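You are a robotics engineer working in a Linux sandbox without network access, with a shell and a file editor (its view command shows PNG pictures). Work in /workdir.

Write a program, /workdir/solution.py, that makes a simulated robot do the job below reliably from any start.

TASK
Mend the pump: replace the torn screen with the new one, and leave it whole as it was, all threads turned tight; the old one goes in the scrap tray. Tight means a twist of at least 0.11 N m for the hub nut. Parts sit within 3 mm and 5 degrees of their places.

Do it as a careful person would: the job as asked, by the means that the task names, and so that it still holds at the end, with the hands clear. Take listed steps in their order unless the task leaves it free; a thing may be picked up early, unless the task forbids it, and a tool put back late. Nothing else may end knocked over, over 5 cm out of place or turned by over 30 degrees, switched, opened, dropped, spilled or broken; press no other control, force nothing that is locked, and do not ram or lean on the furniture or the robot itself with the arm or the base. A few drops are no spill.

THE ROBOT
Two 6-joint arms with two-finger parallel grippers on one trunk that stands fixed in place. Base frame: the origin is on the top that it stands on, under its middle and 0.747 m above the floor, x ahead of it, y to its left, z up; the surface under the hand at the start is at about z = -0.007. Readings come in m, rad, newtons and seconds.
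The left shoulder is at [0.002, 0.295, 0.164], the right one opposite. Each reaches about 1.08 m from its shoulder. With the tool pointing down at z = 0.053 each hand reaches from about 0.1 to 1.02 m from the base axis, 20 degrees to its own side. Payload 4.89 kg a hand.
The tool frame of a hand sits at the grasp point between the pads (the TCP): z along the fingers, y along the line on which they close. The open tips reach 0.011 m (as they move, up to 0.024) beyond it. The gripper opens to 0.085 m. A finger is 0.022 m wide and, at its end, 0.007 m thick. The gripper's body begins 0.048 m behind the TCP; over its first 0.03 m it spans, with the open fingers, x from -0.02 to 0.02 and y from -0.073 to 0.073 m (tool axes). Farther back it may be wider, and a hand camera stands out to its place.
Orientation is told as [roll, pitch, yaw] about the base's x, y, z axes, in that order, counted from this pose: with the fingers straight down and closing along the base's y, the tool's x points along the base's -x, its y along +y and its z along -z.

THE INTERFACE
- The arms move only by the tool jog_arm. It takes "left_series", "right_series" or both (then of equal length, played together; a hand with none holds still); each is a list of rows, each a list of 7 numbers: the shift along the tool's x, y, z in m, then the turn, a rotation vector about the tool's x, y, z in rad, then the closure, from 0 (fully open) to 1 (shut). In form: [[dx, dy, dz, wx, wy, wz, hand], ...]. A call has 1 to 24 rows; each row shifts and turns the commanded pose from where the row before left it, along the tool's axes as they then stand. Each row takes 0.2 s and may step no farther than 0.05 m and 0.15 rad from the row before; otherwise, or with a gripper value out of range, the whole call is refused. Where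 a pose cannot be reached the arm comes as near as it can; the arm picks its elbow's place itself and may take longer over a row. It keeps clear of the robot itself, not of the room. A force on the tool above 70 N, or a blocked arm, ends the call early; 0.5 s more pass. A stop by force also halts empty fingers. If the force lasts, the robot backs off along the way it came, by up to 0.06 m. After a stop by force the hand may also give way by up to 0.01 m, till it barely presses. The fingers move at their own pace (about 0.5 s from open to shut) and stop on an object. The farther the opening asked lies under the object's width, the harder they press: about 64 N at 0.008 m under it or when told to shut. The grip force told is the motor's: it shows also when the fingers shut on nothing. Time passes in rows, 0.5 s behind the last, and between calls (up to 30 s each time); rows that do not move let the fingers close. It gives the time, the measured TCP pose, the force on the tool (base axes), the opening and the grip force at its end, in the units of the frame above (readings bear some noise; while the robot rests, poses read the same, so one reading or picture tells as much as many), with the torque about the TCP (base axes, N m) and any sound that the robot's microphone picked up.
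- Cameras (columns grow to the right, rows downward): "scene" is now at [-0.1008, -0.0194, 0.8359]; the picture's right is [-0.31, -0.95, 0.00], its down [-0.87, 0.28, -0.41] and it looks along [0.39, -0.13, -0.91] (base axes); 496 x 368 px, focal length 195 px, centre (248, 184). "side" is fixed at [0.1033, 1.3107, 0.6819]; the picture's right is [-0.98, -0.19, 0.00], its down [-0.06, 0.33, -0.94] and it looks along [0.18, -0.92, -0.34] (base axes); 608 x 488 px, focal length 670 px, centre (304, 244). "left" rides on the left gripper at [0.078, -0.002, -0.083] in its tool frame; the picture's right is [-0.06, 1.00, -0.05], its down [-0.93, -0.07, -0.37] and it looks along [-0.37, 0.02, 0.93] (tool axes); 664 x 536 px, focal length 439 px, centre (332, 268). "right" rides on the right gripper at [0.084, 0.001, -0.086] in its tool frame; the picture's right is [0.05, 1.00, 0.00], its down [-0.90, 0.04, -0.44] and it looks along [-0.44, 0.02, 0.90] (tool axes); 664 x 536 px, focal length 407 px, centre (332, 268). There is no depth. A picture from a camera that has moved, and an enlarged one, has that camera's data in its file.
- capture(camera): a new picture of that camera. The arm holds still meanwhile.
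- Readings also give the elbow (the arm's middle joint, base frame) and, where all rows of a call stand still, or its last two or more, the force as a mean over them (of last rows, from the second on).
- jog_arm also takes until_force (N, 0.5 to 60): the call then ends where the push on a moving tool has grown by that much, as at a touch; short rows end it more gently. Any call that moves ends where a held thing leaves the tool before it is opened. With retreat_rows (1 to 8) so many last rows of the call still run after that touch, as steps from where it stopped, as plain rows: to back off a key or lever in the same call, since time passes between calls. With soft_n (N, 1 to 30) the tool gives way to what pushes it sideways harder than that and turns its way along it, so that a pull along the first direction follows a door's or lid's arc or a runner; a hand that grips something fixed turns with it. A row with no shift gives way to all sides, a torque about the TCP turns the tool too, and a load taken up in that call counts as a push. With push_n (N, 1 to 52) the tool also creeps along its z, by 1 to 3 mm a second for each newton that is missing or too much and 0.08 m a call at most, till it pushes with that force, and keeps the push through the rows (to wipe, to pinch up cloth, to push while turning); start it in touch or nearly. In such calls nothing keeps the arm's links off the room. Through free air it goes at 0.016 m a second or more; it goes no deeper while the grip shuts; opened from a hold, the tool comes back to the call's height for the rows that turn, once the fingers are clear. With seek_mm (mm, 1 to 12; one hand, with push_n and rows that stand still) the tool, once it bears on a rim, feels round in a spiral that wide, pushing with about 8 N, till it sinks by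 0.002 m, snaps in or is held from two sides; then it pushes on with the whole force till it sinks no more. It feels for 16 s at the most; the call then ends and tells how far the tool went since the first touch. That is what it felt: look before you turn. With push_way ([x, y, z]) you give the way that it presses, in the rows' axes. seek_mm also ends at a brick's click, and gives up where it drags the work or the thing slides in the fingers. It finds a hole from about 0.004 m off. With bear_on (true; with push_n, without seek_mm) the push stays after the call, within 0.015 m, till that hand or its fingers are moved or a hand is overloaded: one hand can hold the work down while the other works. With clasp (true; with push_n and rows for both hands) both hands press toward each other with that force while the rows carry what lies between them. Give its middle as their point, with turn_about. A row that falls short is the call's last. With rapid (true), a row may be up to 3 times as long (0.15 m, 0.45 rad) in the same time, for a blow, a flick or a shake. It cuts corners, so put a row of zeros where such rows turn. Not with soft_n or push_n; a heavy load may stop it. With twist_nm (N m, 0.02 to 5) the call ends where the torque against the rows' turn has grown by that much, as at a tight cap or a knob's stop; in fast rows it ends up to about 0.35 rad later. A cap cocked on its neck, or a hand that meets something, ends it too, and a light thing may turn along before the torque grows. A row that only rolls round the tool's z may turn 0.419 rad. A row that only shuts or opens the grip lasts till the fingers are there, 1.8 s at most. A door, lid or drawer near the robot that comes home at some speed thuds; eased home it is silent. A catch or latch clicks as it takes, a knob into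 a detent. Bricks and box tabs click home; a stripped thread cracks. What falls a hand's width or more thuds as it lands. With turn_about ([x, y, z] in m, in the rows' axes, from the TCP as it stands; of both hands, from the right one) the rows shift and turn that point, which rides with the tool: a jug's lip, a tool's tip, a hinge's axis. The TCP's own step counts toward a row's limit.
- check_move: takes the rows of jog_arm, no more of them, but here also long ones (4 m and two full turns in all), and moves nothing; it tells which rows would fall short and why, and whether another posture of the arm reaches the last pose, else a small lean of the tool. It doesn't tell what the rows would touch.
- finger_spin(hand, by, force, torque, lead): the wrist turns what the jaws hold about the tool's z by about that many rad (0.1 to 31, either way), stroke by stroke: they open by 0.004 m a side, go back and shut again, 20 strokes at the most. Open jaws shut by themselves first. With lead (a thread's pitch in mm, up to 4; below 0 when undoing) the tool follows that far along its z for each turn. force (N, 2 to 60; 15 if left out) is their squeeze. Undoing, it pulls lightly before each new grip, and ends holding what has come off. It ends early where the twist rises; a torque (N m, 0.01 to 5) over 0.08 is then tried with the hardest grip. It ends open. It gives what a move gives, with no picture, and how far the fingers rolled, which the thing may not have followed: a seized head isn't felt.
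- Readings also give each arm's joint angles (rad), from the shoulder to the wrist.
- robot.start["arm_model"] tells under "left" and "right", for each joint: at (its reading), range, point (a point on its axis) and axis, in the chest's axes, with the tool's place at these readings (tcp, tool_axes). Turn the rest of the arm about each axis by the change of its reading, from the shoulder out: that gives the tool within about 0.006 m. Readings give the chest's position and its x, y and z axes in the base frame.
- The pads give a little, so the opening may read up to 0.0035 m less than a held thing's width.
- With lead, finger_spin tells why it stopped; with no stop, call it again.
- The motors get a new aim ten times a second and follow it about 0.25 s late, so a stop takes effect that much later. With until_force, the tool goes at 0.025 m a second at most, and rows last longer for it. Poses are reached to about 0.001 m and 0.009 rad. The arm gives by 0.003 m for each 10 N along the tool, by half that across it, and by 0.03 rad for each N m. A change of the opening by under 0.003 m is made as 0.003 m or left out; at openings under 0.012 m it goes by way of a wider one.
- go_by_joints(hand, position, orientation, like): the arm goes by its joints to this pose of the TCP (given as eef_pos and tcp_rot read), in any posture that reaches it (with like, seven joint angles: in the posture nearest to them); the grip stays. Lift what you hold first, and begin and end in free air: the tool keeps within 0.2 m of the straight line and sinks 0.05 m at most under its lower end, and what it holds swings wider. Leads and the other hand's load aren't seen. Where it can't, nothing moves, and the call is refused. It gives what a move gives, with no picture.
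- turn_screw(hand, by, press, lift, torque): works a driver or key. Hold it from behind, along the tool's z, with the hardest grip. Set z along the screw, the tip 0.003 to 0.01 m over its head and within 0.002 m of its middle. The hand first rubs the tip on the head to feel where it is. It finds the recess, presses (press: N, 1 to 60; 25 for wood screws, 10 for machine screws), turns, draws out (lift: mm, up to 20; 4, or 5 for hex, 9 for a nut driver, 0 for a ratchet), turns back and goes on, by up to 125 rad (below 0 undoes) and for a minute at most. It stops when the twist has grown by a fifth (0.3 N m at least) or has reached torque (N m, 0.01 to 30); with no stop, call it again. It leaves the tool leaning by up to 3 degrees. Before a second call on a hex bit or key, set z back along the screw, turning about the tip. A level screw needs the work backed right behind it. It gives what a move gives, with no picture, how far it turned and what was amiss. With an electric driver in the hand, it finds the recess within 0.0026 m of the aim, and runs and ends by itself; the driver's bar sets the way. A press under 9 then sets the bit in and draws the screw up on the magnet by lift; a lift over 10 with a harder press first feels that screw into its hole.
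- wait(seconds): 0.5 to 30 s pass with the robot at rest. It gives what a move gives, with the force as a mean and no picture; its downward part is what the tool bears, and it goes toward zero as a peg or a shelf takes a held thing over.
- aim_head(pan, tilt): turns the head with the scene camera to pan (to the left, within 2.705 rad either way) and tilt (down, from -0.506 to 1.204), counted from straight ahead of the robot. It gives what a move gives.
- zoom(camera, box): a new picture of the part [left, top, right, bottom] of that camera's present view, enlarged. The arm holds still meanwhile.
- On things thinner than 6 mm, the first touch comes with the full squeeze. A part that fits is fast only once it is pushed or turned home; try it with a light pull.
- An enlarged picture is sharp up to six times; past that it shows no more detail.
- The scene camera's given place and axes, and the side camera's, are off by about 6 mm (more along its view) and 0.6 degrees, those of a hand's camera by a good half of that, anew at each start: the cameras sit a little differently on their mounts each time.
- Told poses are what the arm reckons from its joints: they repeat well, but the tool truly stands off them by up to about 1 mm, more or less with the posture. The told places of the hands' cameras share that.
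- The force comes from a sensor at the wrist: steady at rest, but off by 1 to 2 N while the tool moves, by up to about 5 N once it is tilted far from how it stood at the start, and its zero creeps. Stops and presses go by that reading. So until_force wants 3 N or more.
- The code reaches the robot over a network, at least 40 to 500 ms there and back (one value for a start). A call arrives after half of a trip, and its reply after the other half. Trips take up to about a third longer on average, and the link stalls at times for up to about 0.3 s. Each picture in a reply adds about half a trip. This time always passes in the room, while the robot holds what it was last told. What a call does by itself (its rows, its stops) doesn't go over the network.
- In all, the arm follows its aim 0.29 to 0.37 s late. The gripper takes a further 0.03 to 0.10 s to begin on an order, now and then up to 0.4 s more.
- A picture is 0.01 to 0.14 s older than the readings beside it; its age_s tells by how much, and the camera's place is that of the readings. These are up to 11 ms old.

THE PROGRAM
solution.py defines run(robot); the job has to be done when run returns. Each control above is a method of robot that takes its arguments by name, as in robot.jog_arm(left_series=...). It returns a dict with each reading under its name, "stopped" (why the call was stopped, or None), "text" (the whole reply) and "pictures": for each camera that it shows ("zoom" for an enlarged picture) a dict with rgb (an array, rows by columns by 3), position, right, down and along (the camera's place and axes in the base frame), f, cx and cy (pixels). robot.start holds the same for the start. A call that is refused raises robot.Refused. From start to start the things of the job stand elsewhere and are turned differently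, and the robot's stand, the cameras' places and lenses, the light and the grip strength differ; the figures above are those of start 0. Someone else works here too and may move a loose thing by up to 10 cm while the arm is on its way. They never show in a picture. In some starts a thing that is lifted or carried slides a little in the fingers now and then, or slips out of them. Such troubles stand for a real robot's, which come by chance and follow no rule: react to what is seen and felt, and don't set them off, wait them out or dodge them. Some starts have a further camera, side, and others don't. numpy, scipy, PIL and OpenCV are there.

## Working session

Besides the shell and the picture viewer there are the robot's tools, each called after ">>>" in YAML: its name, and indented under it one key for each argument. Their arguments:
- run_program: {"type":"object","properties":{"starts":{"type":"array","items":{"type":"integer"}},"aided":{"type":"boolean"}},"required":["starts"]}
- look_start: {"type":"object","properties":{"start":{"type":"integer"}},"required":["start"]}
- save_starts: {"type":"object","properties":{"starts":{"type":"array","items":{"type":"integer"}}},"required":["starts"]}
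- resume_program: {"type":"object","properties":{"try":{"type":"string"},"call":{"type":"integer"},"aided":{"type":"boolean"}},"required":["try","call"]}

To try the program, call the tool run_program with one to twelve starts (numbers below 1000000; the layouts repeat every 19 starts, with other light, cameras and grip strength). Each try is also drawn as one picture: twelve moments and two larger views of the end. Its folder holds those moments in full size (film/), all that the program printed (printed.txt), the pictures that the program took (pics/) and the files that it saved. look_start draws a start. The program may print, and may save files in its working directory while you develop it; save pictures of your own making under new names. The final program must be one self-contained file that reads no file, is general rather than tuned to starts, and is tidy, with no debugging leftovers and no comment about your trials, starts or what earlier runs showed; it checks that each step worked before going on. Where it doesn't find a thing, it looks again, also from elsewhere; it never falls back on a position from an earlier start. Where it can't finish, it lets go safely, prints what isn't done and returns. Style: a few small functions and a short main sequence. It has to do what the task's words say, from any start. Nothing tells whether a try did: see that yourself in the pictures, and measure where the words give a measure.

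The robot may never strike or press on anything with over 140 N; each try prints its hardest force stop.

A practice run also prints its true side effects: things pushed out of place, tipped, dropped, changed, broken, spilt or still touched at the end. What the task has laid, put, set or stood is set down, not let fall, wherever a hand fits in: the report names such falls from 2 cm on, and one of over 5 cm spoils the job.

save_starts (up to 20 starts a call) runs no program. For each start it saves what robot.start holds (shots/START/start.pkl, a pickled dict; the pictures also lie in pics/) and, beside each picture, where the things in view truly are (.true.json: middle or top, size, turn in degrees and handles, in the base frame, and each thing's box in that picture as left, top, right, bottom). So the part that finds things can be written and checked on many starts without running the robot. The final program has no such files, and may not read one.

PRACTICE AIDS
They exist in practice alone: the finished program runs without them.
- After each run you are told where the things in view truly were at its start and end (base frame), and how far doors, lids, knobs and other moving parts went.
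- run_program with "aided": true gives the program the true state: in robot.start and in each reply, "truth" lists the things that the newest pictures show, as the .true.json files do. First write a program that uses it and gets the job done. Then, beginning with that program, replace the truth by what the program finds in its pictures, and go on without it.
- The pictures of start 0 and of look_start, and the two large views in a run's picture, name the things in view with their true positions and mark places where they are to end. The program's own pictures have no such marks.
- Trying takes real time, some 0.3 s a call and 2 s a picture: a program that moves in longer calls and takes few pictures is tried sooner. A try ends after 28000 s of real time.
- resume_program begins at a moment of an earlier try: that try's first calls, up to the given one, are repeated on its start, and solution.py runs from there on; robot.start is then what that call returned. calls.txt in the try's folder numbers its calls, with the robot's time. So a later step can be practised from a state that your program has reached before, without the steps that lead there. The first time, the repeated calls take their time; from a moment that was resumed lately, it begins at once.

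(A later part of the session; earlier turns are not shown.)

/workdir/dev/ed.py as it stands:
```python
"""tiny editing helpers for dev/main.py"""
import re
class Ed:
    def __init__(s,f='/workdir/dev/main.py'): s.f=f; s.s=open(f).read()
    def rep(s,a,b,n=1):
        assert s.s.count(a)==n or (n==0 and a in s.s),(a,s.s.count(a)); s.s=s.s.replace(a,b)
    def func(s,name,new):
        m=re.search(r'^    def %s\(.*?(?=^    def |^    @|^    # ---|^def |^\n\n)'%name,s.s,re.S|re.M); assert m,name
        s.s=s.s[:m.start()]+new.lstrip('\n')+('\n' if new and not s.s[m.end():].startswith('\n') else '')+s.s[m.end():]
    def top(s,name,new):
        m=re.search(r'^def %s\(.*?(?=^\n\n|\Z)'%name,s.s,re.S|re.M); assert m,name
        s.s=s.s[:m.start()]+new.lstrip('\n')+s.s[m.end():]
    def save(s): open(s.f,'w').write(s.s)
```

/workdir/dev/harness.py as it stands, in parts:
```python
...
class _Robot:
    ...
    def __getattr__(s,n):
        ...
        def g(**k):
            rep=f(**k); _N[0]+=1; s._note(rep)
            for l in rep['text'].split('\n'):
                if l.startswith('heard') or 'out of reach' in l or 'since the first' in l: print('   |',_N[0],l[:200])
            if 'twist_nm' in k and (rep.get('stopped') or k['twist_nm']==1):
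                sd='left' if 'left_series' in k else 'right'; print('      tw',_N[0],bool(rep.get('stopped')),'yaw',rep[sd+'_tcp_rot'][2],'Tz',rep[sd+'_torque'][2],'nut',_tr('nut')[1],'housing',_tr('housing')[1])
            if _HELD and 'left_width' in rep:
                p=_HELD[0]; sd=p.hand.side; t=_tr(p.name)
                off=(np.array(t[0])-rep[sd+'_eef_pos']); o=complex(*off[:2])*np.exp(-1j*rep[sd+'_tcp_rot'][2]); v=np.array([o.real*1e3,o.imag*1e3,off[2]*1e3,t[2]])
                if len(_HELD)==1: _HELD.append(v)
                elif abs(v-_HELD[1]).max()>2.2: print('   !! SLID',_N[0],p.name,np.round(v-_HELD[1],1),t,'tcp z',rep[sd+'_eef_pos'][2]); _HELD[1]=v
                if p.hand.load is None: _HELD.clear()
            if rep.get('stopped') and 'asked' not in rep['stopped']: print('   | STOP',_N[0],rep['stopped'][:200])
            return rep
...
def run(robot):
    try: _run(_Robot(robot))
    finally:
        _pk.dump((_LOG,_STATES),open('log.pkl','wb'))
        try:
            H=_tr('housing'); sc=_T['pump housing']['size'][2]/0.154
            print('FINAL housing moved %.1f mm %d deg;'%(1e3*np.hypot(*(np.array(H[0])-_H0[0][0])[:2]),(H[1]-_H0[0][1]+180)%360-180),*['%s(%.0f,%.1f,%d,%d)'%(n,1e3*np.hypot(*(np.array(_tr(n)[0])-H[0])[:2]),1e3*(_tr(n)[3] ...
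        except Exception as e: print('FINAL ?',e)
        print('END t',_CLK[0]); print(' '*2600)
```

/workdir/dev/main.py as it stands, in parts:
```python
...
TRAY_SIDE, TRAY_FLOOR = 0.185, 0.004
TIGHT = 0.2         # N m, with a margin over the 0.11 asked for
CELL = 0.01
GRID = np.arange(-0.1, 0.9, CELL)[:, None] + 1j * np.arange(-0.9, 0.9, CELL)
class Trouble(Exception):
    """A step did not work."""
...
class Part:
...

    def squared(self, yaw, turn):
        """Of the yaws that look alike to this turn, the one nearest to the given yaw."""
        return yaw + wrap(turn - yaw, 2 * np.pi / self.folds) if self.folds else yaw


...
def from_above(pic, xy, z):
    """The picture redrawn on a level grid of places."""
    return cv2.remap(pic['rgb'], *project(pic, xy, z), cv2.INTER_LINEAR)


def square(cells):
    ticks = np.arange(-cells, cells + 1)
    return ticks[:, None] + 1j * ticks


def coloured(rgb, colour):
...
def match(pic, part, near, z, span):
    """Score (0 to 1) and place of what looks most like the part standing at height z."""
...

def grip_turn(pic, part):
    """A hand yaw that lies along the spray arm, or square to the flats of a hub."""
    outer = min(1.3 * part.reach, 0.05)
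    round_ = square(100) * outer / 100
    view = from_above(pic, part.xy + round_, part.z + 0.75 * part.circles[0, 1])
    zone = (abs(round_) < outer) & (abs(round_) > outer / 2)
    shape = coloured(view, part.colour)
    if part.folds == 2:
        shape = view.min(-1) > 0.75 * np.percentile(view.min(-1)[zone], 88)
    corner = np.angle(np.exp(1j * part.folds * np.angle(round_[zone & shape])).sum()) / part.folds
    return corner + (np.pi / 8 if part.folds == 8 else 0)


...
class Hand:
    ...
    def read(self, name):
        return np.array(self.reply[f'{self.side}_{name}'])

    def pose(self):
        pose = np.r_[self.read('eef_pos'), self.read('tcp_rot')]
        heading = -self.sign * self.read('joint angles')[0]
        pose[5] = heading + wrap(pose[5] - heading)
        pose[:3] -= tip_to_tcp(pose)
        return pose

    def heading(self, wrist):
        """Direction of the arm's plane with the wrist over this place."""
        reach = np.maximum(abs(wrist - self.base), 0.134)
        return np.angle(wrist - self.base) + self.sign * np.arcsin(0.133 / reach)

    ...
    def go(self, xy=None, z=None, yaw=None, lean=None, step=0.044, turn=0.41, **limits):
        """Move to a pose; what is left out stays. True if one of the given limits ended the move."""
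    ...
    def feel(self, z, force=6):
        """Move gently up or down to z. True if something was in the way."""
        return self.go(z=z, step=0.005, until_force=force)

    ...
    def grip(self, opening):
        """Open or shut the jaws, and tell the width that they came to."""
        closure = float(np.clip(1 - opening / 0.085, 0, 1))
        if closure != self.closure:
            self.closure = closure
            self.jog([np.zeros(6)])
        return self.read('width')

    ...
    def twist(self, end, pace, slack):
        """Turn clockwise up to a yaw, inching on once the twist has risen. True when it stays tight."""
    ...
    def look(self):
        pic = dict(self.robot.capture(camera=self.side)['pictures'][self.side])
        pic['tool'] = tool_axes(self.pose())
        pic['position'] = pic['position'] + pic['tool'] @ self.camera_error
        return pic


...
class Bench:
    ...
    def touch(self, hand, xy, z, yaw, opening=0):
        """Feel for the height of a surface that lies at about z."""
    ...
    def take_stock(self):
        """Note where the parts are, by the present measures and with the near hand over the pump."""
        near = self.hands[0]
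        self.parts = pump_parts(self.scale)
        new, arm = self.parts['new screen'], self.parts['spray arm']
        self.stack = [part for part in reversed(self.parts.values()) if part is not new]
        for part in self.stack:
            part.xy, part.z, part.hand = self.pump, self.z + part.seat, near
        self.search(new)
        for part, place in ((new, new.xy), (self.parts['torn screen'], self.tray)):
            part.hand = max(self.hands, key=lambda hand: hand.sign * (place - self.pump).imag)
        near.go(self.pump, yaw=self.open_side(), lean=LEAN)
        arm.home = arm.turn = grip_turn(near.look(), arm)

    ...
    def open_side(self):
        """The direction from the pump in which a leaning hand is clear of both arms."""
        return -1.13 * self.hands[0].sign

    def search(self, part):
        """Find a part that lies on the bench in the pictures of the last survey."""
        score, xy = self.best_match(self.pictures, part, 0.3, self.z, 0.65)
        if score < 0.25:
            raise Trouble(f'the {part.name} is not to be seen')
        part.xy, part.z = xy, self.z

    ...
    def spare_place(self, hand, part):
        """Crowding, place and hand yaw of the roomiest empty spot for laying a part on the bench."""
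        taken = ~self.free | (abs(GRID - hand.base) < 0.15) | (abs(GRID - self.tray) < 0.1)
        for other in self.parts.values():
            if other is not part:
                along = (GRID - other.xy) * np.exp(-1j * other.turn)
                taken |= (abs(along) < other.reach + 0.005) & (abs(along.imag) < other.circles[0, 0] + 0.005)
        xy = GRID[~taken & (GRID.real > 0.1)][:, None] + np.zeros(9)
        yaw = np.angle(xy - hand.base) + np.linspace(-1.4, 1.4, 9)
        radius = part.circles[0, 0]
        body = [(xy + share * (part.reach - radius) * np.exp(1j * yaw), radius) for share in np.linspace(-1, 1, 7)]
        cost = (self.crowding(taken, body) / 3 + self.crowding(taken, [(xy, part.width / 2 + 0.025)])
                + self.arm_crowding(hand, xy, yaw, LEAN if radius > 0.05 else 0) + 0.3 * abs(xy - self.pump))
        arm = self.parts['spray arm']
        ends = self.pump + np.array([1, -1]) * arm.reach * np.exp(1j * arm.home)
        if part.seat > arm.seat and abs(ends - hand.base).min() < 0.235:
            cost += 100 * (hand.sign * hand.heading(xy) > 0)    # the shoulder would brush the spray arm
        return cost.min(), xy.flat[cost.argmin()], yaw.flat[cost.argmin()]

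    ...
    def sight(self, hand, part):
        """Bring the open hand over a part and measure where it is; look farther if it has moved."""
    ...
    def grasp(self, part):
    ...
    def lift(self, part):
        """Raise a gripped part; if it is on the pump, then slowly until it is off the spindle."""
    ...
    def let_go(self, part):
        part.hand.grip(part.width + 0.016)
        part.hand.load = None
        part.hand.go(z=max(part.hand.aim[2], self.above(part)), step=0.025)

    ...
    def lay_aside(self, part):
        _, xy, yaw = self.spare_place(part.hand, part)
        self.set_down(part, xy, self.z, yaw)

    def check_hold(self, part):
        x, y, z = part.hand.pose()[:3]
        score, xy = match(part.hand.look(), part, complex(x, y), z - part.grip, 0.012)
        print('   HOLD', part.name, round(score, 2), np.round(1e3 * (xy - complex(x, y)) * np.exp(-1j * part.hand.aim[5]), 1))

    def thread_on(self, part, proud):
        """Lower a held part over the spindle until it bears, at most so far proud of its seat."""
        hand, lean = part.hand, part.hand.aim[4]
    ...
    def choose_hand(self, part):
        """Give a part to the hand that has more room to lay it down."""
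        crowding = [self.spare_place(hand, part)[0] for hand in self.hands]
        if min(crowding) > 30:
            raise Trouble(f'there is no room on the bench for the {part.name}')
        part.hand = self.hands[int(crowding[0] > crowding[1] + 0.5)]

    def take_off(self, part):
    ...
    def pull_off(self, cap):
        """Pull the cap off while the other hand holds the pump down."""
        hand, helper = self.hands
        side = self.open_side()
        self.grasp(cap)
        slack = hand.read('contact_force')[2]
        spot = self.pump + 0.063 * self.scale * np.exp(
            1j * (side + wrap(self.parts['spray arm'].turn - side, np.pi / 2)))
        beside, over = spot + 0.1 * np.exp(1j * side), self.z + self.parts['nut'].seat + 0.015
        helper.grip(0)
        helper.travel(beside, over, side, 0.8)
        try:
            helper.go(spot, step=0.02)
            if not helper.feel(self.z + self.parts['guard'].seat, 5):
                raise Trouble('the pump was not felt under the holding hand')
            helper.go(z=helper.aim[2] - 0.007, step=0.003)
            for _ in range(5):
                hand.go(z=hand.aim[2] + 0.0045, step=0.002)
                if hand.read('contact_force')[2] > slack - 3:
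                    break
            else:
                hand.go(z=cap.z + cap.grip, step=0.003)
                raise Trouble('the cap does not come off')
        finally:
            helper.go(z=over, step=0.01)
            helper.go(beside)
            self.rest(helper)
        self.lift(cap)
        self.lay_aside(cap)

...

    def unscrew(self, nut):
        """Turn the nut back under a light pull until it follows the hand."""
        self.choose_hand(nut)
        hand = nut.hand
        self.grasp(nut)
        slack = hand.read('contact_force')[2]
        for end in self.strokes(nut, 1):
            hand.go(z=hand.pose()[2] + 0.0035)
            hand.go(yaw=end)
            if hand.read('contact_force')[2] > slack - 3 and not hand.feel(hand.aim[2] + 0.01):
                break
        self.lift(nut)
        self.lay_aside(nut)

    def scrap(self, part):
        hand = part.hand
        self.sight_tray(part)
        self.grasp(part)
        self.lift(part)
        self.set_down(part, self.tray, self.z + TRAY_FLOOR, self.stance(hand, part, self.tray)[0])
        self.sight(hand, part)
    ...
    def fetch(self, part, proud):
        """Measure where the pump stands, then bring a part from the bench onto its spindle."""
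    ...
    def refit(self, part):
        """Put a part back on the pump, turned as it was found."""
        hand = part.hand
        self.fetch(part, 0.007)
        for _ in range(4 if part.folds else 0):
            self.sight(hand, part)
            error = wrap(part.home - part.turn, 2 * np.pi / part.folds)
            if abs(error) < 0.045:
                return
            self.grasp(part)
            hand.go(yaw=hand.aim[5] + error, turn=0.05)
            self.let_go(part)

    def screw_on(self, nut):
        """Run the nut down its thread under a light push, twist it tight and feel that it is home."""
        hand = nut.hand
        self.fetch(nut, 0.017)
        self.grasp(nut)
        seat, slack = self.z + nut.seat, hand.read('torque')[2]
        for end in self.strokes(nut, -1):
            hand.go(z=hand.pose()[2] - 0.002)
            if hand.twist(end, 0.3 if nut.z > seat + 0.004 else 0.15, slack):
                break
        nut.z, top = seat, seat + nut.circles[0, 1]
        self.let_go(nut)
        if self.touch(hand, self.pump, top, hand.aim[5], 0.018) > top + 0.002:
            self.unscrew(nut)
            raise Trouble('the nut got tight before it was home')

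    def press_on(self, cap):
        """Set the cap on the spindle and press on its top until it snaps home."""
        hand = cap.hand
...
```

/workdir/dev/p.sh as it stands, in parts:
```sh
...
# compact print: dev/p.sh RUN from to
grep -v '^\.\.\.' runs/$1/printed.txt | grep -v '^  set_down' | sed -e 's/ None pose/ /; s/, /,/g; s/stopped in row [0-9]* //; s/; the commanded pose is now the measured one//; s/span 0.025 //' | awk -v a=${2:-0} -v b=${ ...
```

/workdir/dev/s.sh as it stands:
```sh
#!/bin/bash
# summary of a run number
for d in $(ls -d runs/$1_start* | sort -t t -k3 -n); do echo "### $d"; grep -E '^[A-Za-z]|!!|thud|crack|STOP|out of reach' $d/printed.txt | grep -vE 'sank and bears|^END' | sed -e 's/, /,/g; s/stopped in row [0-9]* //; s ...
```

```bash
cd /workdir && for f in $(grep -l -i 'held thing' runs/*/printed.txt); do echo "## $f"; grep -i -B3 -A5 'held thing' $f | grep -v SLID | sed -e 's/ None pose/ /; s/, /,/g' | cut -c1-210 | head -12; done | head -70; ls runs | wc -l; ls runs | sed 's/.*_start//' | sort -n | uniq -c | tr '\n' ' '
```

```text
## runs/009_start0/printed.txt
    > torn screen [0.295,-0.12,0.06] -168.0 0 [0.051,0.068]
grip t 212.2 pos [ 0.2881 -0.1291  0.0841] err [-2.6 -3.8  1.6] rot [-0.002  0.564  0.906] F [ -9.9 -15.9  15.7] T [-0.19  0.27  0.12] w 0.0244 61.8 
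    > torn screen [0.295,-0.12,0.06] -169.0 0 [0.051,0.068]
lift t 213.6 pos [ 0.2912 -0.1251  0.1162] err [  0.5   0.2 -89.8] rot [0.002 0.548 0.897] F [-4.1 -6.1 34.2] T [ 0.27 -0.04 -0.15] w 0.0123 63.9 stopped in row 3 (right hand): the held thing left the tool; the
    > torn screen [0.297,-0.118,0.06] -141.0 0 [0.051,0.068]
    > pump housing [0.297,-0.119,0.07] -168.0 0 [-0.007,0.147]
down t 218.2 pos [0.2297 0.1196 0.0799] err [ 0.9 -2.8 53.4] rot [-0.004  0.562  1.194] F [ 0.8 -1.   1.5] T [ 0.1   0.   -0.01] w 0.0 51.0 stopped in row 2 (right hand): the force on the tool changed by as muc
    | stops so far: 1,the hardest at 98 N
    > torn screen [0.215,0.054,0.06] -165.0 0 [0.051,0.068]
## runs/010_start0/printed.txt
    > torn screen [0.295,-0.12,0.06] -168.0 0 [0.051,0.068]
grip t 212.1 pos [ 0.2986 -0.1154  0.082 ] err [ 0.5  0.5 -0.5] rot [0.004 0.548 0.899] F [1.1 0.1 0.7] T [ 0.04  0.1  -0.01] w 0.0319 63.8 
    > torn screen [0.295,-0.121,0.06] -168.0 0 [0.051,0.068]
BAD t 214.7 pos [ 0.2986 -0.1155  0.205 ] err [ 0.5  0.4 -1. ] rot [0.005 0.55  0.9  ] F [ 0.7 -0.3 -0.3] T [ 0.02  0.07 -0.03] w 0.0 51.3 stopped in row 7 (right hand): the held thing left the tool; the comman
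Traceback (most recent call last):
--
  File "solution.py",line 39,in go
    else: s.show('BAD'); raise SystemError(s.reply['stopped'])
## runs/017_start0/printed.txt
     match 231 torn screen span 0.025 score 0.60 (0.2944,-0.1210) err mm (-0.6-1j) dz -0.3
    feel 234  left False pose [0.2945,-0.1212,0.0571,-0.005,0.55,1.124] F [-1.2,1.3,-0.9] Tz 0.15 w 0.0473 0.0 
  grasp 235 torn screen left  [0.2945,-0.1211,0.0572,-0.003,0.55,1.124] F [-1.5,1.0,-0.9] Tz 0.15 w 0.0316 63.7 ([0.295,-0.121,0.06],-169.0,0,0.051)
   | STOP 236 stopped in row 11 (left hand): the held thing left the tool; the commanded pose is now the measured one
torn screen: stopped in row 11 (left hand): the held thing left the tool; the commanded pose is now the measured one
  let_go 238 torn screen left  [0.2938,-0.1206,0.1826,-0.003,0.548,1.126] F [-1.3,0.9,-0.8] Tz 0.12 w 0.0476 0.0 ([0.294,-0.121,0.06],-172.0,0,0.051)
  sight_tray 242  left (0.2306,0.1298) [0.231,0.128,0.005]
     match 246 torn screen span 0.025 score 0.60 (0.2942,-0.1211) err mm (0.2-0.1j) dz -0.3
    feel 249  left False pose [0.2939,-0.1222,0.0569,0.003,0.553,1.131] F [-1.3,1.0,-0.4] Tz 0.16 w 0.0473 0.1 
  grasp 250 torn screen left  [0.2939,-0.1222,0.0569,0.005,0.553,1.131] F [-1.1,1.2,-0.5] Tz 0.15 w 0.03 63.1 ([0.295,-0.12,0.06],175.0,0,0.051)
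## runs/017_start3/printed.txt
  lift 215 guard left  [0.1789,0.1695,0.3103,-0.004,0.555,-0.95] F [-0.1,0.5,-0.8] Tz 0.07 w 0.0325 42.5 ([0.18,0.168,0.312],-77.0,0,0.302)
  spare_place 215 guard left (0.1100,-0.1700) -0.09
   | 217 heard: thud
   | STOP 217 stopped in row 5 (left hand): the held thing left the tool; the commanded pose is now the measured one
guard: stopped in row 5 (left hand): the held thing left the tool; the commanded pose is now the measured one
  let_go 219 guard left  [0.1103,-0.1698,0.169,-0.002,0.553,-0.087] F [-0.8,0.6,-0.4] Tz 0.09 w 0.0493 0.1 ([0.157,-0.032,0.011],-21.0,172,-0.007)
   | 220 left hand out of reach,approached as far as the arm can: row 2 (row 2: the arm would meet the other arm; short by 0.034 m and 0.017 rad)
guard: the left hand cannot reach its goal
  let_go 221 guard left  [0.1103,-0.1698,0.1749,-0.004,0.553,-0.115] F [-1.0,0.2,-0.6] Tz 0.06 w 0.0493 0.1 ([0.157,-0.032,0.011],-21.0,172,-0.007)
   | 222 left hand out of reach,approached as far as the arm can: row 1 (row 1: the arm would meet the other arm; short by 0.005 m and 0.0 rad)
## runs/018_start12/printed.txt
    feel 327  left False pose [0.3403,0.6008,-0.0009,0.007,0.002,0.297] F [0.5,0.8,0.2] Tz 0.01 w 0.0619 0.1 
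  grasp 328 spray arm left  [0.3403,0.6007,-0.0008,0.007,0.002,0.295] F [0.6,0.7,0.9] Tz 0.0 w 0.046 44.3 ([0.341,0.601,0.006],17.0,0,-0.004)
   | STOP 329 stopped in row 5 (left hand): the held thing left the tool; the commanded pose is now the measured one
spray arm: stopped in row 5 (left hand): the held thing left the tool; the commanded pose is now the measured one
  let_go 331 spray arm left  [0.3397,0.5999,0.0929,0.002,0.002,0.295] F [-0.5,1.0,0.5] Tz -0.02 w 0.0616 0.1 ([0.342,0.594,0.006],14.0,0,-0.004)
     match 337 ring span 0.025 score 0.45 (0.2906,0.0340) err mm (-0.4+1j) dz 0.9
     match 343 spray arm span 0.025 score 0.62 (0.3411,0.5941) err mm (-0.9+0.1j) dz -0.2
     match 345 spray arm span 0.025 score 0.62 (0.3410,0.5942) err mm (-1+0.2j) dz -0.2
     turn spray arm 13.9 err -0.1
54
     12 0       3 1       2 2       4 3       3 4       3 5       2 6       3 7       2 8       2 9       2 10       2 11       2 12       4 13       1 14       1 15       1 16       1 17       1 18       1 19       1 27       1 28 
```

```bash
cd /workdir && cp dev/main.py dev/main_021.py && cat > /tmp/e1.py <<'E'
import sys; sys.path.insert(0,'/workdir/dev')
from ed import Ed
e=Ed()
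e.top('grip_turn','''
def blade_turn(pic, arm):
    """Direction of the spray arm: the turn at which its tapered outline is brightest inside."""
    turns = np.linspace(0, np.pi, 720, endpoint=False)
    side = arm.reach * np.linspace(0.25 + 0.12j, 0.9 + 0.08j, 40)
    tones = []
    for edge in (side - 0.0025j, side + 0.0025j):
        outline = np.r_[edge, -edge, edge.conj(), -edge.conj()] * np.exp(1j * turns[:, None])
        tones.append(from_above(pic, arm.xy + outline, arm.z + 0.75 * arm.height).min(-1).astype(int))
    contrast = np.clip(tones[0] - tones[1], -60, 60).mean(1)
    return np.angle(np.maximum(contrast - 0.7 * contrast.max(), 0) @ np.exp(2j * turns)) / 2


def grip_turn(pic, part):
    """A hand yaw that lies along the spray arm, or square to the flats of an eight-sided hub."""
    if part.folds == 2:
        return blade_turn(pic, part)
    outer = min(1.3 * part.reach, 0.05)
    round_ = square(100) * outer / 100
    view = from_above(pic, part.xy + round_, part.z + 0.75 * part.height)
    shape = coloured(view, part.colour) & (abs(round_) < outer) & (abs(round_) > outer / 2)
    return (np.angle(np.exp(8j * np.angle(round_[shape])).sum()) + np.pi) / 8
''')
e.rep('''    def squared(self, yaw, turn):''','''    def __post_init__(self):
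        self.radius, self.height = self.circles[0]

    def squared(self, yaw, turn):''')
e.s=e.s.replace('.circles[0, 0]','.radius').replace('.circles[0, 1]','.height')
e.rep('''        self.search(new)
''','''        self.search(new)
        self.free |= abs(GRID - new.xy) < new.reach + 0.015
''')
e.func('check_hold','''
    def check_hold(self, part):
        x, y, z = part.hand.pose()[:3]
        score, xy = match(part.hand.look(), part, complex(x, y), z - part.grip, 0.02)
        if score > 0.25 and abs(xy - complex(x, y)) > 0.003:
            raise Trouble(f'the {part.name} has slid in the fingers')
''')
e.func('strokes','''
    def feel_nut(self, nut):
        """Measure how high the nut stands on its thread."""
        self.sight(nut.hand, nut)
        nut.z = self.touch(nut.hand, self.pump, nut.z + nut.height, nut.hand.aim[5], 0.018) - nut.height

    def strokes(self, nut, way):
        """Grip the nut anew again and again; yield the yaw at which each stroke is to end."""
        hand = nut.hand
        end = hand.heading(self.pump) + way * STROKE / 2
        for _ in range(20):
            yield end
            hand.go(z=max(hand.pose()[2] + way * 0.0003, self.z + nut.seat + 0.002))
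            hand.grip(nut.width + 0.011)
            hand.go(yaw=nut.squared(end - way * STROKE, hand.aim[5]))
            if abs(hand.grip(0) - nut.width) > 0.0035:
                raise Trouble('the jaws lost the nut')
            nut.z = hand.pose()[2] - nut.grip
        raise Trouble('the nut turns without end')
''')
e.func('unscrew','''
    def unscrew(self, nut):
        """Loosen the nut while pushing the pump onto the bench, then wind it off under a light pull."""
        if nut not in self.stack:
            return self.take_off(nut)
        self.choose_hand(nut)
        hand = nut.hand
        self.feel_nut(nut)
        self.grasp(nut)
        slack = hand.read('contact_force')[2]
        hand.go(z=hand.pose()[2] - 0.004)
        hand.go(yaw=hand.aim[5] + 0.9, turn=0.1)
        for end in self.strokes(nut, 1):
            hand.go(z=hand.pose()[2] + 0.003)
            hand.go(yaw=end)
            if hand.read('contact_force')[2] > slack - 3 and not hand.feel(hand.aim[2] + 0.01):
                break
        self.lift(nut)
        self.lay_aside(nut)
''')
e.func('screw_on','''
    def screw_on(self, nut):
        """Run the nut down its thread under a light push, twist it tight and feel that it is home."""
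        hand = nut.hand
        self.fetch(nut, 0.017)
        self.feel_nut(nut)
        self.grasp(nut)
        seat, slack = self.z + nut.seat, hand.read('torque')[2]
        for end in self.strokes(nut, -1):
            hand.go(z=hand.pose()[2] - 0.002)
            if hand.twist(end, 0.3 if nut.z > seat + 0.004 else 0.15, slack):
                break
        self.let_go(nut)
        self.feel_nut(nut)
        if nut.z > seat + 0.002:
            self.unscrew(nut)
            raise Trouble('the nut got tight before it was home')
''')
e.rep('''        hand, helper = self.hands
        side = self.open_side()
''','''        if cap not in self.stack:
            return self.take_off(cap)
        hand, helper = self.hands
        side = self.open_side()
''')
e.rep('''TIGHT = 0.2 ''','''STROKE = 1.5 * np.pi  # of the wrist between two grips on the nut
TIGHT = 0.2 ''')
e.rep('abs(error) < 0.045','abs(error) < 0.03')
e.save()
h=Ed('/workdir/dev/harness.py')
h.rep("            if _HELD and 'left_width' in rep:\n","            if _HELD and _HELD[0].hand.load is None: _HELD.clear()\n            if _HELD and 'left_width' in rep and _HELD[0] not in _B[0].stack:\n")
h.rep("                if p.hand.load is None: _HELD.clear()\n","")
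h.rep("elif abs(v-_HELD[1]).max()>2.2:","elif abs(v-_HELD[1]).max()>3.2:")
h.rep("np.round(v-_HELD[1],1),t,","np.round(v-_HELD[1],1).tolist(),")
h.rep("print(' '*2600)","print(' '*2600)")
h.save()
E
python3 /tmp/e1.py && cat dev/main.py dev/harness.py > solution.py && python3 -c "import solution" && grep -n 'radius = part.radius' dev/main.py; wc -l dev/main.py
```

```text
499:        radius = part.radius
827 dev/main.py
```

>>> run_program:
  starts: [19,28,20,21,22,23,24,25,26,29,30,31]
  aided: true

```text
start 19: the program ran to its end; ended at 928 s after 577 calls; force stops 0; side effects: none; picture: runs/022_start19/film.png
truly, at the start (base frame, m): pump housing middle [0.295, -0.122, 0.07], turned -169.0 degrees; new screen middle [0.256, -0.363, 0.001], turned 129.0 degrees; filter guard middle [0.295, -0.121, 0.078], turned -169.0 degrees; spray arm middle [0.295, -0.121, 0.11], turned -169.0 degrees; hub nut middle [0.295, -0.121, 0.128], turned -169.0 degrees; spindle cap middle [0.295, -0.121, 0.148], turned -169.0 degrees; torn screen middle [0.295, -0.121, 0.06], turned -169.0 degrees; scrap tray top [0.231, 0.128, -0.003], turned -84.0 degrees; leaflet middle [0.563, -0.075, 0.128], turned -73.0 degrees; cereal box middle [0.38, -0.657, 0.133], turned -99.0 degrees; scrap tray middle [0.231, 0.128, 0.005], turned -84.0 degrees
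truly, at the end (base frame, m): pump housing middle [0.292, -0.123, 0.07], turned -170.0 degrees; new screen middle [0.292, -0.122, 0.06], turned -176.0 degrees; filter guard middle [0.292, -0.122, 0.078], turned -170.0 degrees; spray arm middle [0.292, -0.122, 0.11], turned -168.0 degrees; hub nut middle [0.292, -0.122, 0.128], turned -87.0 degrees; spindle cap middle [0.292, -0.122, 0.148], turned -169.0 degrees; torn screen middle [0.232, 0.127, 0.005], turned 145.0 degrees; scrap tray top [0.231, 0.128, -0.003], turned -84.0 degrees

start 28: the program ran to its end; ended at 955 s after 556 calls; force stops 0; side effects: none; picture: runs/022_start28/film.png
truly, at the start (base frame, m): pump housing middle [0.264, -0.115, 0.084], turned -96.0 degrees; new screen middle [0.274, -0.34, 0.006], turned 175.0 degrees; filter guard middle [0.263, -0.115, 0.093], turned -96.0 degrees; spray arm middle [0.263, -0.115, 0.129], turned -96.0 degrees; hub nut middle [0.263, -0.115, 0.151], turned 63.0 degrees; spindle cap middle [0.263, -0.115, 0.172], turned -96.0 degrees; torn screen middle [0.263, -0.115, 0.073], turned -96.0 degrees; scrap tray top [0.214, 0.141, 0.001], turned -82.0 degrees; instant noodle cup middle [0.586, -0.455, 0.047], turned -58.0 degrees; leaflet middle [0.552, -0.117, 0.126], turned -66.0 degrees
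truly, at the end (base frame, m): pump housing middle [0.264, -0.115, 0.084], turned -96.0 degrees; new screen middle [0.262, -0.115, 0.073], turned -121.0 degrees; filter guard middle [0.262, -0.115, 0.093], turned -96.0 degrees; spray arm middle [0.263, -0.116, 0.129], turned -96.0 degrees; hub nut middle [0.263, -0.115, 0.149], turned 139.0 degrees; spindle cap middle [0.263, -0.115, 0.172], turned -96.0 degrees; torn screen middle [0.216, 0.139, 0.01], turned -148.0 degrees; scrap tray top [0.215, 0.141, 0.001], turned -82.0 degrees

start 20: the program ran to its end; ended at 880 s after 549 calls; force stops 0; side effects: none; picture: runs/022_start20/film.png
truly, at the start (base frame, m): pump housing middle [0.275, 0.004, 0.085], turned 128.0 degrees; new screen middle [0.203, -0.276, 0.008], turned -150.0 degrees; filter guard middle [0.275, 0.005, 0.093], turned 128.0 degrees; spray arm middle [0.275, 0.005, 0.129], turned 128.0 degrees; hub nut middle [0.275, 0.005, 0.151], turned -162.0 degrees; spindle cap middle [0.275, 0.005, 0.171], turned 128.0 degrees; torn screen middle [0.275, 0.005, 0.073], turned 128.0 degrees; scrap tray top [0.124, 0.187, 0.002], turned 94.0 degrees; honey jar middle [0.379, -0.256, 0.046], turned -110.0 degrees
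truly, at the end (base frame, m): pump housing middle [0.274, 0.005, 0.085], turned 128.0 degrees; new screen middle [0.274, 0.005, 0.073], turned 40.0 degrees; filter guard middle [0.274, 0.005, 0.093], turned 128.0 degrees; spray arm middle [0.275, 0.005, 0.129], turned 128.0 degrees; hub nut middle [0.275, 0.005, 0.149], turned 115.0 degrees; spindle cap middle [0.275, 0.005, 0.171], turned 131.0 degrees; torn screen middle [0.124, 0.189, 0.012], turned -171.0 degrees; scrap tray top [0.124, 0.187, 0.002], turned 94.0 degrees

start 21: the program ran to its end; ended at 307 s after 208 calls; force stops 0; side effects: none; picture: runs/022_start21/film.png
truly, at the start (base frame, m): pump housing middle [0.314, 0.101, 0.077], turned -83.0 degrees; new screen middle [0.237, -0.111, 0.007], turned 121.0 degrees; filter guard middle [0.313, 0.101, 0.086], turned -83.0 degrees; spray arm middle [0.313, 0.101, 0.119], turned -83.0 degrees; hub nut middle [0.313, 0.101, 0.137], turned -83.0 degrees; spindle cap middle [0.313, 0.101, 0.157], turned -83.0 degrees; torn screen middle [0.313, 0.101, 0.067], turned -83.0 degrees; scrap tray top [0.307, 0.382, 0.002], turned -97.0 degrees; leaflet middle [0.594, 0.241, 0.124], turned -95.0 degrees
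truly, at the end (base frame, m): pump housing middle [0.271, 0.175, 0.077], turned -58.0 degrees; new screen middle [0.237, -0.111, 0.007], turned 121.0 degrees; filter guard middle [0.27, 0.174, 0.086], turned -60.0 degrees; spray arm middle [0.27, 0.175, 0.119], turned -69.0 degrees; hub nut middle [0.27, 0.174, 0.137], turned -58.0 degrees; spindle cap middle [0.27, 0.174, 0.157], turned -74.0 degrees; torn screen middle [0.27, 0.174, 0.067], turned -60.0 degrees; scrap tray top [0.307, 0.382, 0.002], turned -97.0 degrees

start 22: the program ran to its end; ended at 1098 s after 555 calls; force stops 0; side effects: none; picture: runs/022_start22/film.png
truly, at the start (base frame, m): pump housing middle [0.181, 0.167, 0.075], turned -76.0 degrees; new screen middle [0.343, 0.41, 0.008], turned 55.0 degrees; filter guard middle [0.18, 0.167, 0.083], turned -76.0 degrees; spray arm middle [0.18, 0.167, 0.115], turned -76.0 degrees; torn screen middle [0.18, 0.167, 0.066], turned -76.0 degrees; scrap tray top [0.329, -0.032, 0.004], turned -94.0 degrees; leaflet middle [0.627, 0.364, 0.123], turned -101.0 degrees
truly, at the end (base frame, m): pump housing middle [0.181, 0.167, 0.075], turned -76.0 degrees; new screen middle [0.179, 0.167, 0.066], turned -58.0 degrees; filter guard middle [0.18, 0.166, 0.083], turned -76.0 degrees; spray arm middle [0.18, 0.167, 0.115], turned -76.0 degrees; hub nut middle [0.18, 0.167, 0.132], turned 40.0 degrees; spindle cap middle [0.18, 0.167, 0.152], turned -78.0 degrees; torn screen middle [0.332, -0.034, 0.012], turned -37.0 degrees; scrap tray top [0.329, -0.032, 0.004], turned -94.0 degrees

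start 23: the program ran to its end; ended at 893 s after 521 calls; force stops 0; side effects: none; picture: runs/022_start23/film.png
truly, at the start (base frame, m): pump housing middle [0.192, 0.061, 0.077], turned -74.0 degrees; new screen middle [0.078, 0.261, 0.0], turned -19.0 degrees; filter guard middle [0.191, 0.061, 0.086], turned -74.0 degrees; spray arm middle [0.191, 0.061, 0.122], turned -74.0 degrees; hub nut middle [0.191, 0.061, 0.143], turned -130.0 degrees; spindle cap middle [0.191, 0.061, 0.164], turned -74.0 degrees; torn screen middle [0.191, 0.061, 0.066], turned -74.0 degrees; scrap tray top [0.273, -0.133, -0.005], turned -92.0 degrees; leaflet middle [0.525, 0.204, 0.117], turned -72.0 degrees; soda can middle [0.537, -0.257, 0.052], turned 90.0 degrees; scrap tray middle [0.273, -0.133, 0.003], turned -92.0 degrees
truly, at the end (base frame, m): pump housing middle [0.192, 0.062, 0.077], turned -74.0 degrees; new screen middle [0.191, 0.061, 0.066], turned 2.0 degrees; filter guard middle [0.191, 0.062, 0.086], turned -74.0 degrees; spray arm middle [0.191, 0.062, 0.122], turned -74.0 degrees; hub nut middle [0.191, 0.062, 0.141], turned -155.0 degrees; spindle cap middle [0.191, 0.062, 0.164], turned -76.0 degrees; torn screen middle [0.278, -0.132, 0.004], turned -7.0 degrees; scrap tray top [0.273, -0.133, -0.005], turned -92.0 degrees

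start 24: the program ran to its end; ended at 598 s after 393 calls; force stops 0; side effects: none; picture: runs/022_start24/film.png
truly, at the start (base frame, m): pump housing middle [0.289, 0.062, 0.076], turned -82.0 degrees; new screen middle [0.262, 0.293, 0.007], turned 145.0 degrees; filter guard middle [0.288, 0.062, 0.084], turned -82.0 degrees; spray arm middle [0.288, 0.062, 0.116], turned -82.0 degrees; hub nut middle [0.288, 0.062, 0.134], turned 9.0 degrees; spindle cap middle [0.288, 0.062, 0.154], turned -82.0 degrees; torn screen middle [0.288, 0.062, 0.066], turned -82.0 degrees; scrap tray top [0.181, -0.212, 0.002], turned -90.0 degrees; soda can middle [0.562, 0.424, 0.059], turned 76.0 degrees; leaflet middle [0.526, 0.04, 0.125], turned -80.0 degrees; honey jar middle [0.322, 0.483, 0.046], turned 118.0 degrees
truly, at the end (base frame, m): pump housing middle [0.289, 0.062, 0.076], turned -82.0 degrees; new screen middle [0.289, 0.062, 0.066], turned 123.0 degrees; filter guard middle [0.288, 0.062, 0.084], turned -84.0 degrees; bearing ring middle [0.171, 0.066, 0.005], turned -106.0 degrees; spray arm middle [0.37, -0.159, 0.008], turned -60.0 degrees; hub nut middle [0.37, -0.29, 0.005], turned 137.0 degrees; spindle cap middle [0.5, 0.609, 0.008], turned 0.0 degrees; torn screen middle [0.186, -0.213, 0.011], turned 11.0 degrees; scrap tray top [0.181, -0.212, 0.002], turned -90.0 degrees

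start 25: the program ran to its end; ended at 1062 s after 570 calls; force stops 0; side effects: none; picture: runs/022_start25/film.png
truly, at the start (base frame, m): pump housing middle [0.154, 0.099, 0.07], turned -89.0 degrees; new screen middle [0.321, 0.325, 0.003], turned -47.0 degrees; filter guard middle [0.153, 0.099, 0.078], turned -89.0 degrees; spray arm middle [0.153, 0.099, 0.11], turned -89.0 degrees; torn screen middle [0.153, 0.099, 0.061], turned -89.0 degrees; scrap tray top [0.252, -0.121, -0.001], turned -82.0 degrees; leaflet middle [0.56, 0.138, 0.121], turned -77.0 degrees
truly, at the end (base frame, m): pump housing middle [0.153, 0.108, 0.07], turned -75.0 degrees; new screen middle [0.152, 0.108, 0.061], turned -162.0 degrees; filter guard middle [0.153, 0.108, 0.078], turned -75.0 degrees; spray arm middle [0.152, 0.108, 0.11], turned -89.0 degrees; hub nut middle [0.152, 0.108, 0.127], turned 80.0 degrees; spindle cap middle [0.152, 0.108, 0.147], turned -90.0 degrees; torn screen middle [0.254, -0.122, 0.007], turned 26.0 degrees; scrap tray top [0.252, -0.121, -0.001], turned -82.0 degrees

start 26: the program ran to its end; ended at 942 s after 541 calls; force stops 0; side effects: none; picture: runs/022_start26/film.png
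truly, at the start (base frame, m): pump housing middle [0.225, 0.152, 0.083], turned -100.0 degrees; new screen middle [0.327, 0.367, 0.007], turned 142.0 degrees; filter guard middle [0.224, 0.153, 0.092], turned -100.0 degrees; spray arm middle [0.224, 0.153, 0.128], turned -100.0 degrees; hub nut middle [0.224, 0.153, 0.149], turned 88.0 degrees; spindle cap middle [0.224, 0.153, 0.17], turned -100.0 degrees; torn screen middle [0.224, 0.153, 0.072], turned -100.0 degrees; scrap tray top [0.232, -0.075, 0.002], turned -94.0 degrees; ketchup bottle middle [0.464, -0.083, 0.093], turned -114.0 degrees; leaflet middle [0.606, 0.227, 0.124], turned -101.0 degrees; scrap tray middle [0.232, -0.075, 0.01], turned -94.0 degrees
truly, at the end (base frame, m): pump housing middle [0.225, 0.152, 0.083], turned -100.0 degrees; new screen middle [0.224, 0.152, 0.072], turned 39.0 degrees; filter guard middle [0.224, 0.152, 0.092], turned -100.0 degrees; spray arm middle [0.224, 0.152, 0.128], turned -100.0 degrees; hub nut middle [0.224, 0.152, 0.147], turned -148.0 degrees; spindle cap middle [0.224, 0.152, 0.17], turned -99.0 degrees; torn screen middle [0.234, -0.076, 0.011], turned -49.0 degrees; scrap tray top [0.232, -0.075, 0.002], turned -94.0 degrees

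start 29: the program ran to its end; ended at 930 s after 516 calls; force stops 0; side effects: none; picture: runs/022_start29/film.png
truly, at the start (base frame, m): pump housing middle [0.337, 0.184, 0.082], turned -78.0 degrees; new screen middle [0.388, 0.402, 0.005], turned 133.0 degrees; filter guard middle [0.336, 0.184, 0.091], turned -78.0 degrees; spray arm middle [0.336, 0.184, 0.127], turned -78.0 degrees; hub nut middle [0.336, 0.184, 0.149], turned -134.0 degrees; spindle cap middle [0.336, 0.184, 0.169], turned -78.0 degrees; torn screen middle [0.336, 0.184, 0.071], turned -78.0 degrees; scrap tray top [0.244, -0.046, 0.0], turned -99.0 degrees; leaflet middle [0.614, 0.186, 0.13], turned -95.0 degrees; chickpeas can middle [0.428, -0.246, 0.051], turned -88.0 degrees
truly, at the end (base frame, m): pump housing middle [0.337, 0.185, 0.082], turned -78.0 degrees; new screen middle [0.336, 0.184, 0.071], turned 2.0 degrees; filter guard middle [0.336, 0.185, 0.091], turned -78.0 degrees; spray arm middle [0.336, 0.185, 0.127], turned -77.0 degrees; hub nut middle [0.336, 0.184, 0.147], turned -174.0 degrees; spindle cap middle [0.336, 0.184, 0.169], turned -73.0 degrees; torn screen middle [0.247, -0.048, 0.009], turned 1.0 degrees; scrap tray top [0.244, -0.046, 0.0], turned -99.0 degrees

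start 30: the program ran to its end; ended at 938 s after 555 calls; force stops 0; side effects: none; picture: runs/022_start30/film.png
truly, at the start (base frame, m): pump housing middle [0.389, 0.15, 0.078], turned -81.0 degrees; new screen middle [0.109, 0.222, 0.0], turned 29.0 degrees; filter guard middle [0.388, 0.149, 0.087], turned -81.0 degrees; spray arm middle [0.388, 0.149, 0.123], turned -81.0 degrees; hub nut middle [0.388, 0.149, 0.146], turned -101.0 degrees; spindle cap middle [0.388, 0.149, 0.166], turned -81.0 degrees; torn screen middle [0.388, 0.149, 0.067], turned -81.0 degrees; scrap tray top [0.277, -0.106, -0.005], turned -88.0 degrees; leaflet middle [0.646, 0.247, 0.125], turned -93.0 degrees; applesauce jar middle [0.481, 0.572, 0.061], turned -177.0 degrees; toilet paper roll middle [0.599, -0.119, 0.041], turned 123.0 degrees
truly, at the end (base frame, m): pump housing middle [0.388, 0.152, 0.078], turned -80.0 degrees; new screen middle [0.388, 0.151, 0.067], turned 30.0 degrees; filter guard middle [0.387, 0.151, 0.087], turned -78.0 degrees; spray arm middle [0.387, 0.152, 0.123], turned -80.0 degrees; hub nut middle [0.387, 0.151, 0.143], turned -46.0 degrees; spindle cap middle [0.387, 0.151, 0.166], turned -74.0 degrees; torn screen middle [0.279, -0.104, 0.004], turned -18.0 degrees; scrap tray top [0.277, -0.106, -0.005], turned -88.0 degrees

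start 31: the program ran to its end; ended at 932 s after 556 calls; force stops 0; side effects: none; picture: runs/022_start31/film.png
truly, at the start (base frame, m): pump housing middle [0.292, 0.032, 0.078], turned -106.0 degrees; new screen middle [0.375, 0.31, 0.005], turned -170.0 degrees; filter guard middle [0.291, 0.033, 0.086], turned -106.0 degrees; spray arm middle [0.291, 0.033, 0.121], turned -106.0 degrees; hub nut middle [0.291, 0.033, 0.141], turned -7.0 degrees; spindle cap middle [0.291, 0.033, 0.16], turned -106.0 degrees; torn screen middle [0.291, 0.033, 0.067], turned -106.0 degrees; scrap tray top [0.21, -0.155, 0.0], turned -98.0 degrees; applesauce jar middle [0.444, -0.243, 0.066], turned 64.0 degrees; leaflet middle [0.579, 0.088, 0.124], turned -97.0 degrees; cereal box middle [0.414, -0.492, 0.136], turned -150.0 degrees
truly, at the end (base frame, m): pump housing middle [0.292, 0.034, 0.078], turned -105.0 degrees; new screen middle [0.29, 0.035, 0.067], turned 74.0 degrees; filter guard middle [0.29, 0.034, 0.086], turned -104.0 degrees; spray arm middle [0.29, 0.034, 0.121], turned -105.0 degrees; hub nut middle [0.291, 0.035, 0.139], turned -123.0 degrees; spindle cap middle [0.291, 0.034, 0.162], turned -119.0 degrees; torn screen middle [0.212, -0.158, 0.009], turned -39.0 degrees; scrap tray top [0.21, -0.155, 0.0], turned -98.0 degrees; cereal box middle [0.414, -0.492, 0.136], turned -150.0 degrees
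```

```bash
cd /workdir && dev/s.sh 022 170
```

```text
### runs/022_start19
   !! SLID 183 nut [-1.4,-0.4,3.5,1.0] tcp z 0.3325
The pump is mended.
FINAL housing moved 3.2 mm -1 deg; cap(1,0.0,1,0) nut(1,-0.5,83,0) spray arm(1,0.0,2,0) ring(1,-0.7,12,0) guard(1,-0.5,0,0) new screen(1,-0.0,-6,0)
### runs/022_start20
   !! SLID 158 nut [-0.5,-0.2,-5.8,0.0] tcp z 0.3341
   !! SLID 160 nut [1.5,-18.5,-37.0,10.0] tcp z 0.0711
   | STOP 160 (left hand): the held thing left the tool
nut: (left hand): the held thing left the tool
   !! SLID 161 nut [-0.8,-1.1,-1.9,-10.0] tcp z 0.071
   | 189 heard: thud
   !! SLID 189 spray arm [1.6,0.1,-169.2,0.0] tcp z 0.3156
   | STOP 189 (left hand): the held thing left the tool
spray arm: (left hand): the held thing left the tool
   !! SLID 202 spray arm [1.0,0.0,-3.5,0.0] tcp z 0.0702
   !! SLID 236 guard [1.8,-0.1,-6.3,0.0] tcp z 0.3368
   !! MOVED 516 spindle cap [0.363,0.25,0.01] -> [0.428,0.235,0.01] 166.0 0
The pump is mended.
FINAL housing moved 1.4 mm 0 deg; cap(1,0.1,3,0) nut(1,0.6,-13,0) spray arm(1,0.4,0,0) ring(1,0.2,0,0) guard(0,0.7,0,0) new screen(0,1.2,-88,0)
### runs/022_start21
cap: the cap does not come off
cap: the cap does not come off
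cap: the cap does not come off
cap: the cap does not come off
cap: the cap does not come off
Stopped because the cap does not come off. Not done: pull off the cap,unscrew the nut,take off the spray arm,take off the ring,take off the guard,scrap the torn screen,re
FINAL housing moved 85.6 mm 25 deg; cap(1,-0.7,-16,0) nut(1,-0.6,0,0) spray arm(1,-0.5,-11,0) guard(1,0.0,-2,0) new screen(288,-59.9,179,0)
### runs/022_start22
The pump is mended.
FINAL housing moved 0.0 mm 0 deg; cap(1,-0.2,-2,0) nut(1,-0.0,116,0) spray arm(1,0.1,0,0) ring(1,0.1,-13,0) guard(1,-0.0,0,0) new screen(2,0.1,18,0)
### runs/022_start23
The pump is mended.
FINAL housing moved 1.0 mm 0 deg; cap(1,0.1,-2,0) nut(1,0.6,-81,0) spray arm(1,-0.6,0,0) ring(1,0.2,0,0) guard(1,-0.3,0,0) new screen(1,0.2,76,0)
### runs/022_start24
   !! MOVED 321 bearing ring [0.12,0.12,0.005] -> [0.166,0.072,0.005] -106.0 0
ring: the jaws did not shut on the ring
ring: something is in the way of gripping the ring
ring: something is in the way of gripping the ring
ring: something is in the way of gripping the ring
ring: something is in the way of gripping the ring
Stopped because something is in the way of gripping the ring. Not done: refit the ring,refit the spray arm,screw on the nut,press on the cap.
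FINAL housing moved 0.0 mm 0 deg; cap(586,-145.9,82,0) nut(361,-128.3,-141,0) spray arm(235,-108.7,22,0) ring(118,-95.3,-24,0) guard(1,0.0,-2,0) new screen(0,0.6,-155,0)
### runs/022_start25
   !! SLID 171 nut [1.2,-0.0,-5.9,0.0] tcp z 0.3338
   !! MOVED 331 bearing ring [0.321,0.621,0.001] -> [0.291,0.578,0.001] 37.0 0
ring: the jaws did not shut on the ring
The pump is mended.
FINAL housing moved 9.1 mm 14 deg; cap(1,-0.2,-15,0) nut(1,-0.0,155,0) spray arm(1,0.1,-14,0) ring(0,0.1,5,0) guard(0,-0.0,0,0) new screen(1,0.1,-87,0)
### runs/022_start26
   !! SLID 163 nut [-2.0,-0.9,-3.8,0.0] tcp z 0.3343
The pump is mended.
FINAL housing moved 0.0 mm 0 deg; cap(1,-0.0,1,0) nut(1,-0.6,-48,0) spray arm(1,-0.9,0,0) ring(1,-0.2,0,0) guard(1,0.2,0,0) new screen(1,0.6,139,0)
### runs/022_start28
The pump is mended.
FINAL housing moved 0.0 mm 0 deg; cap(1,0.2,0,0) nut(1,-0.1,-125,0) spray arm(1,-0.0,0,0) ring(1,0.0,-6,0) guard(2,-0.3,0,0) new screen(2,0.5,-25,0)
### runs/022_start29
   !! MOVED 483 spindle cap [0.36,0.58,0.007] -> [0.382,0.554,0.007] -6.0 0
   !! MOVED 484 spindle cap [0.382,0.554,0.007] -> [0.409,0.522,0.007] -6.0 0
The pump is mended.
FINAL housing moved 1.0 mm 0 deg; cap(1,-0.9,5,0) nut(1,-0.2,-96,0) spray arm(1,-1.3,1,0) ring(1,-0.4,5,0) guard(1,-0.8,0,0) new screen(1,-0.2,80,0)
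### runs/022_start30
   !! MOVED 313 bearing ring [0.361,0.502,-0.002] -> [0.337,0.545,-0.002] -19.0 0
   !! SLID 356 spray arm [-0.7,0.5,-4.1,0.0] tcp z 0.2105
spray arm: the spray arm has slid in the fingers
The pump is mended.
FINAL housing moved 2.2 mm 1 deg; cap(1,0.2,6,0) nut(1,-0.1,34,0) spray arm(1,-0.0,0,0) ring(1,0.0,19,0) guard(1,-0.3,2,0) new screen(1,0.5,110,0)
### runs/022_start31
The pump is mended.
FINAL housing moved 2.0 mm 1 deg; cap(1,0.6,-14,0) nut(1,0.2,-18,0) spray arm(2,-0.0,0,0) ring(2,-0.8,1,0) guard(2,-0.4,1,0) new screen(2,0.2,179,0)
```

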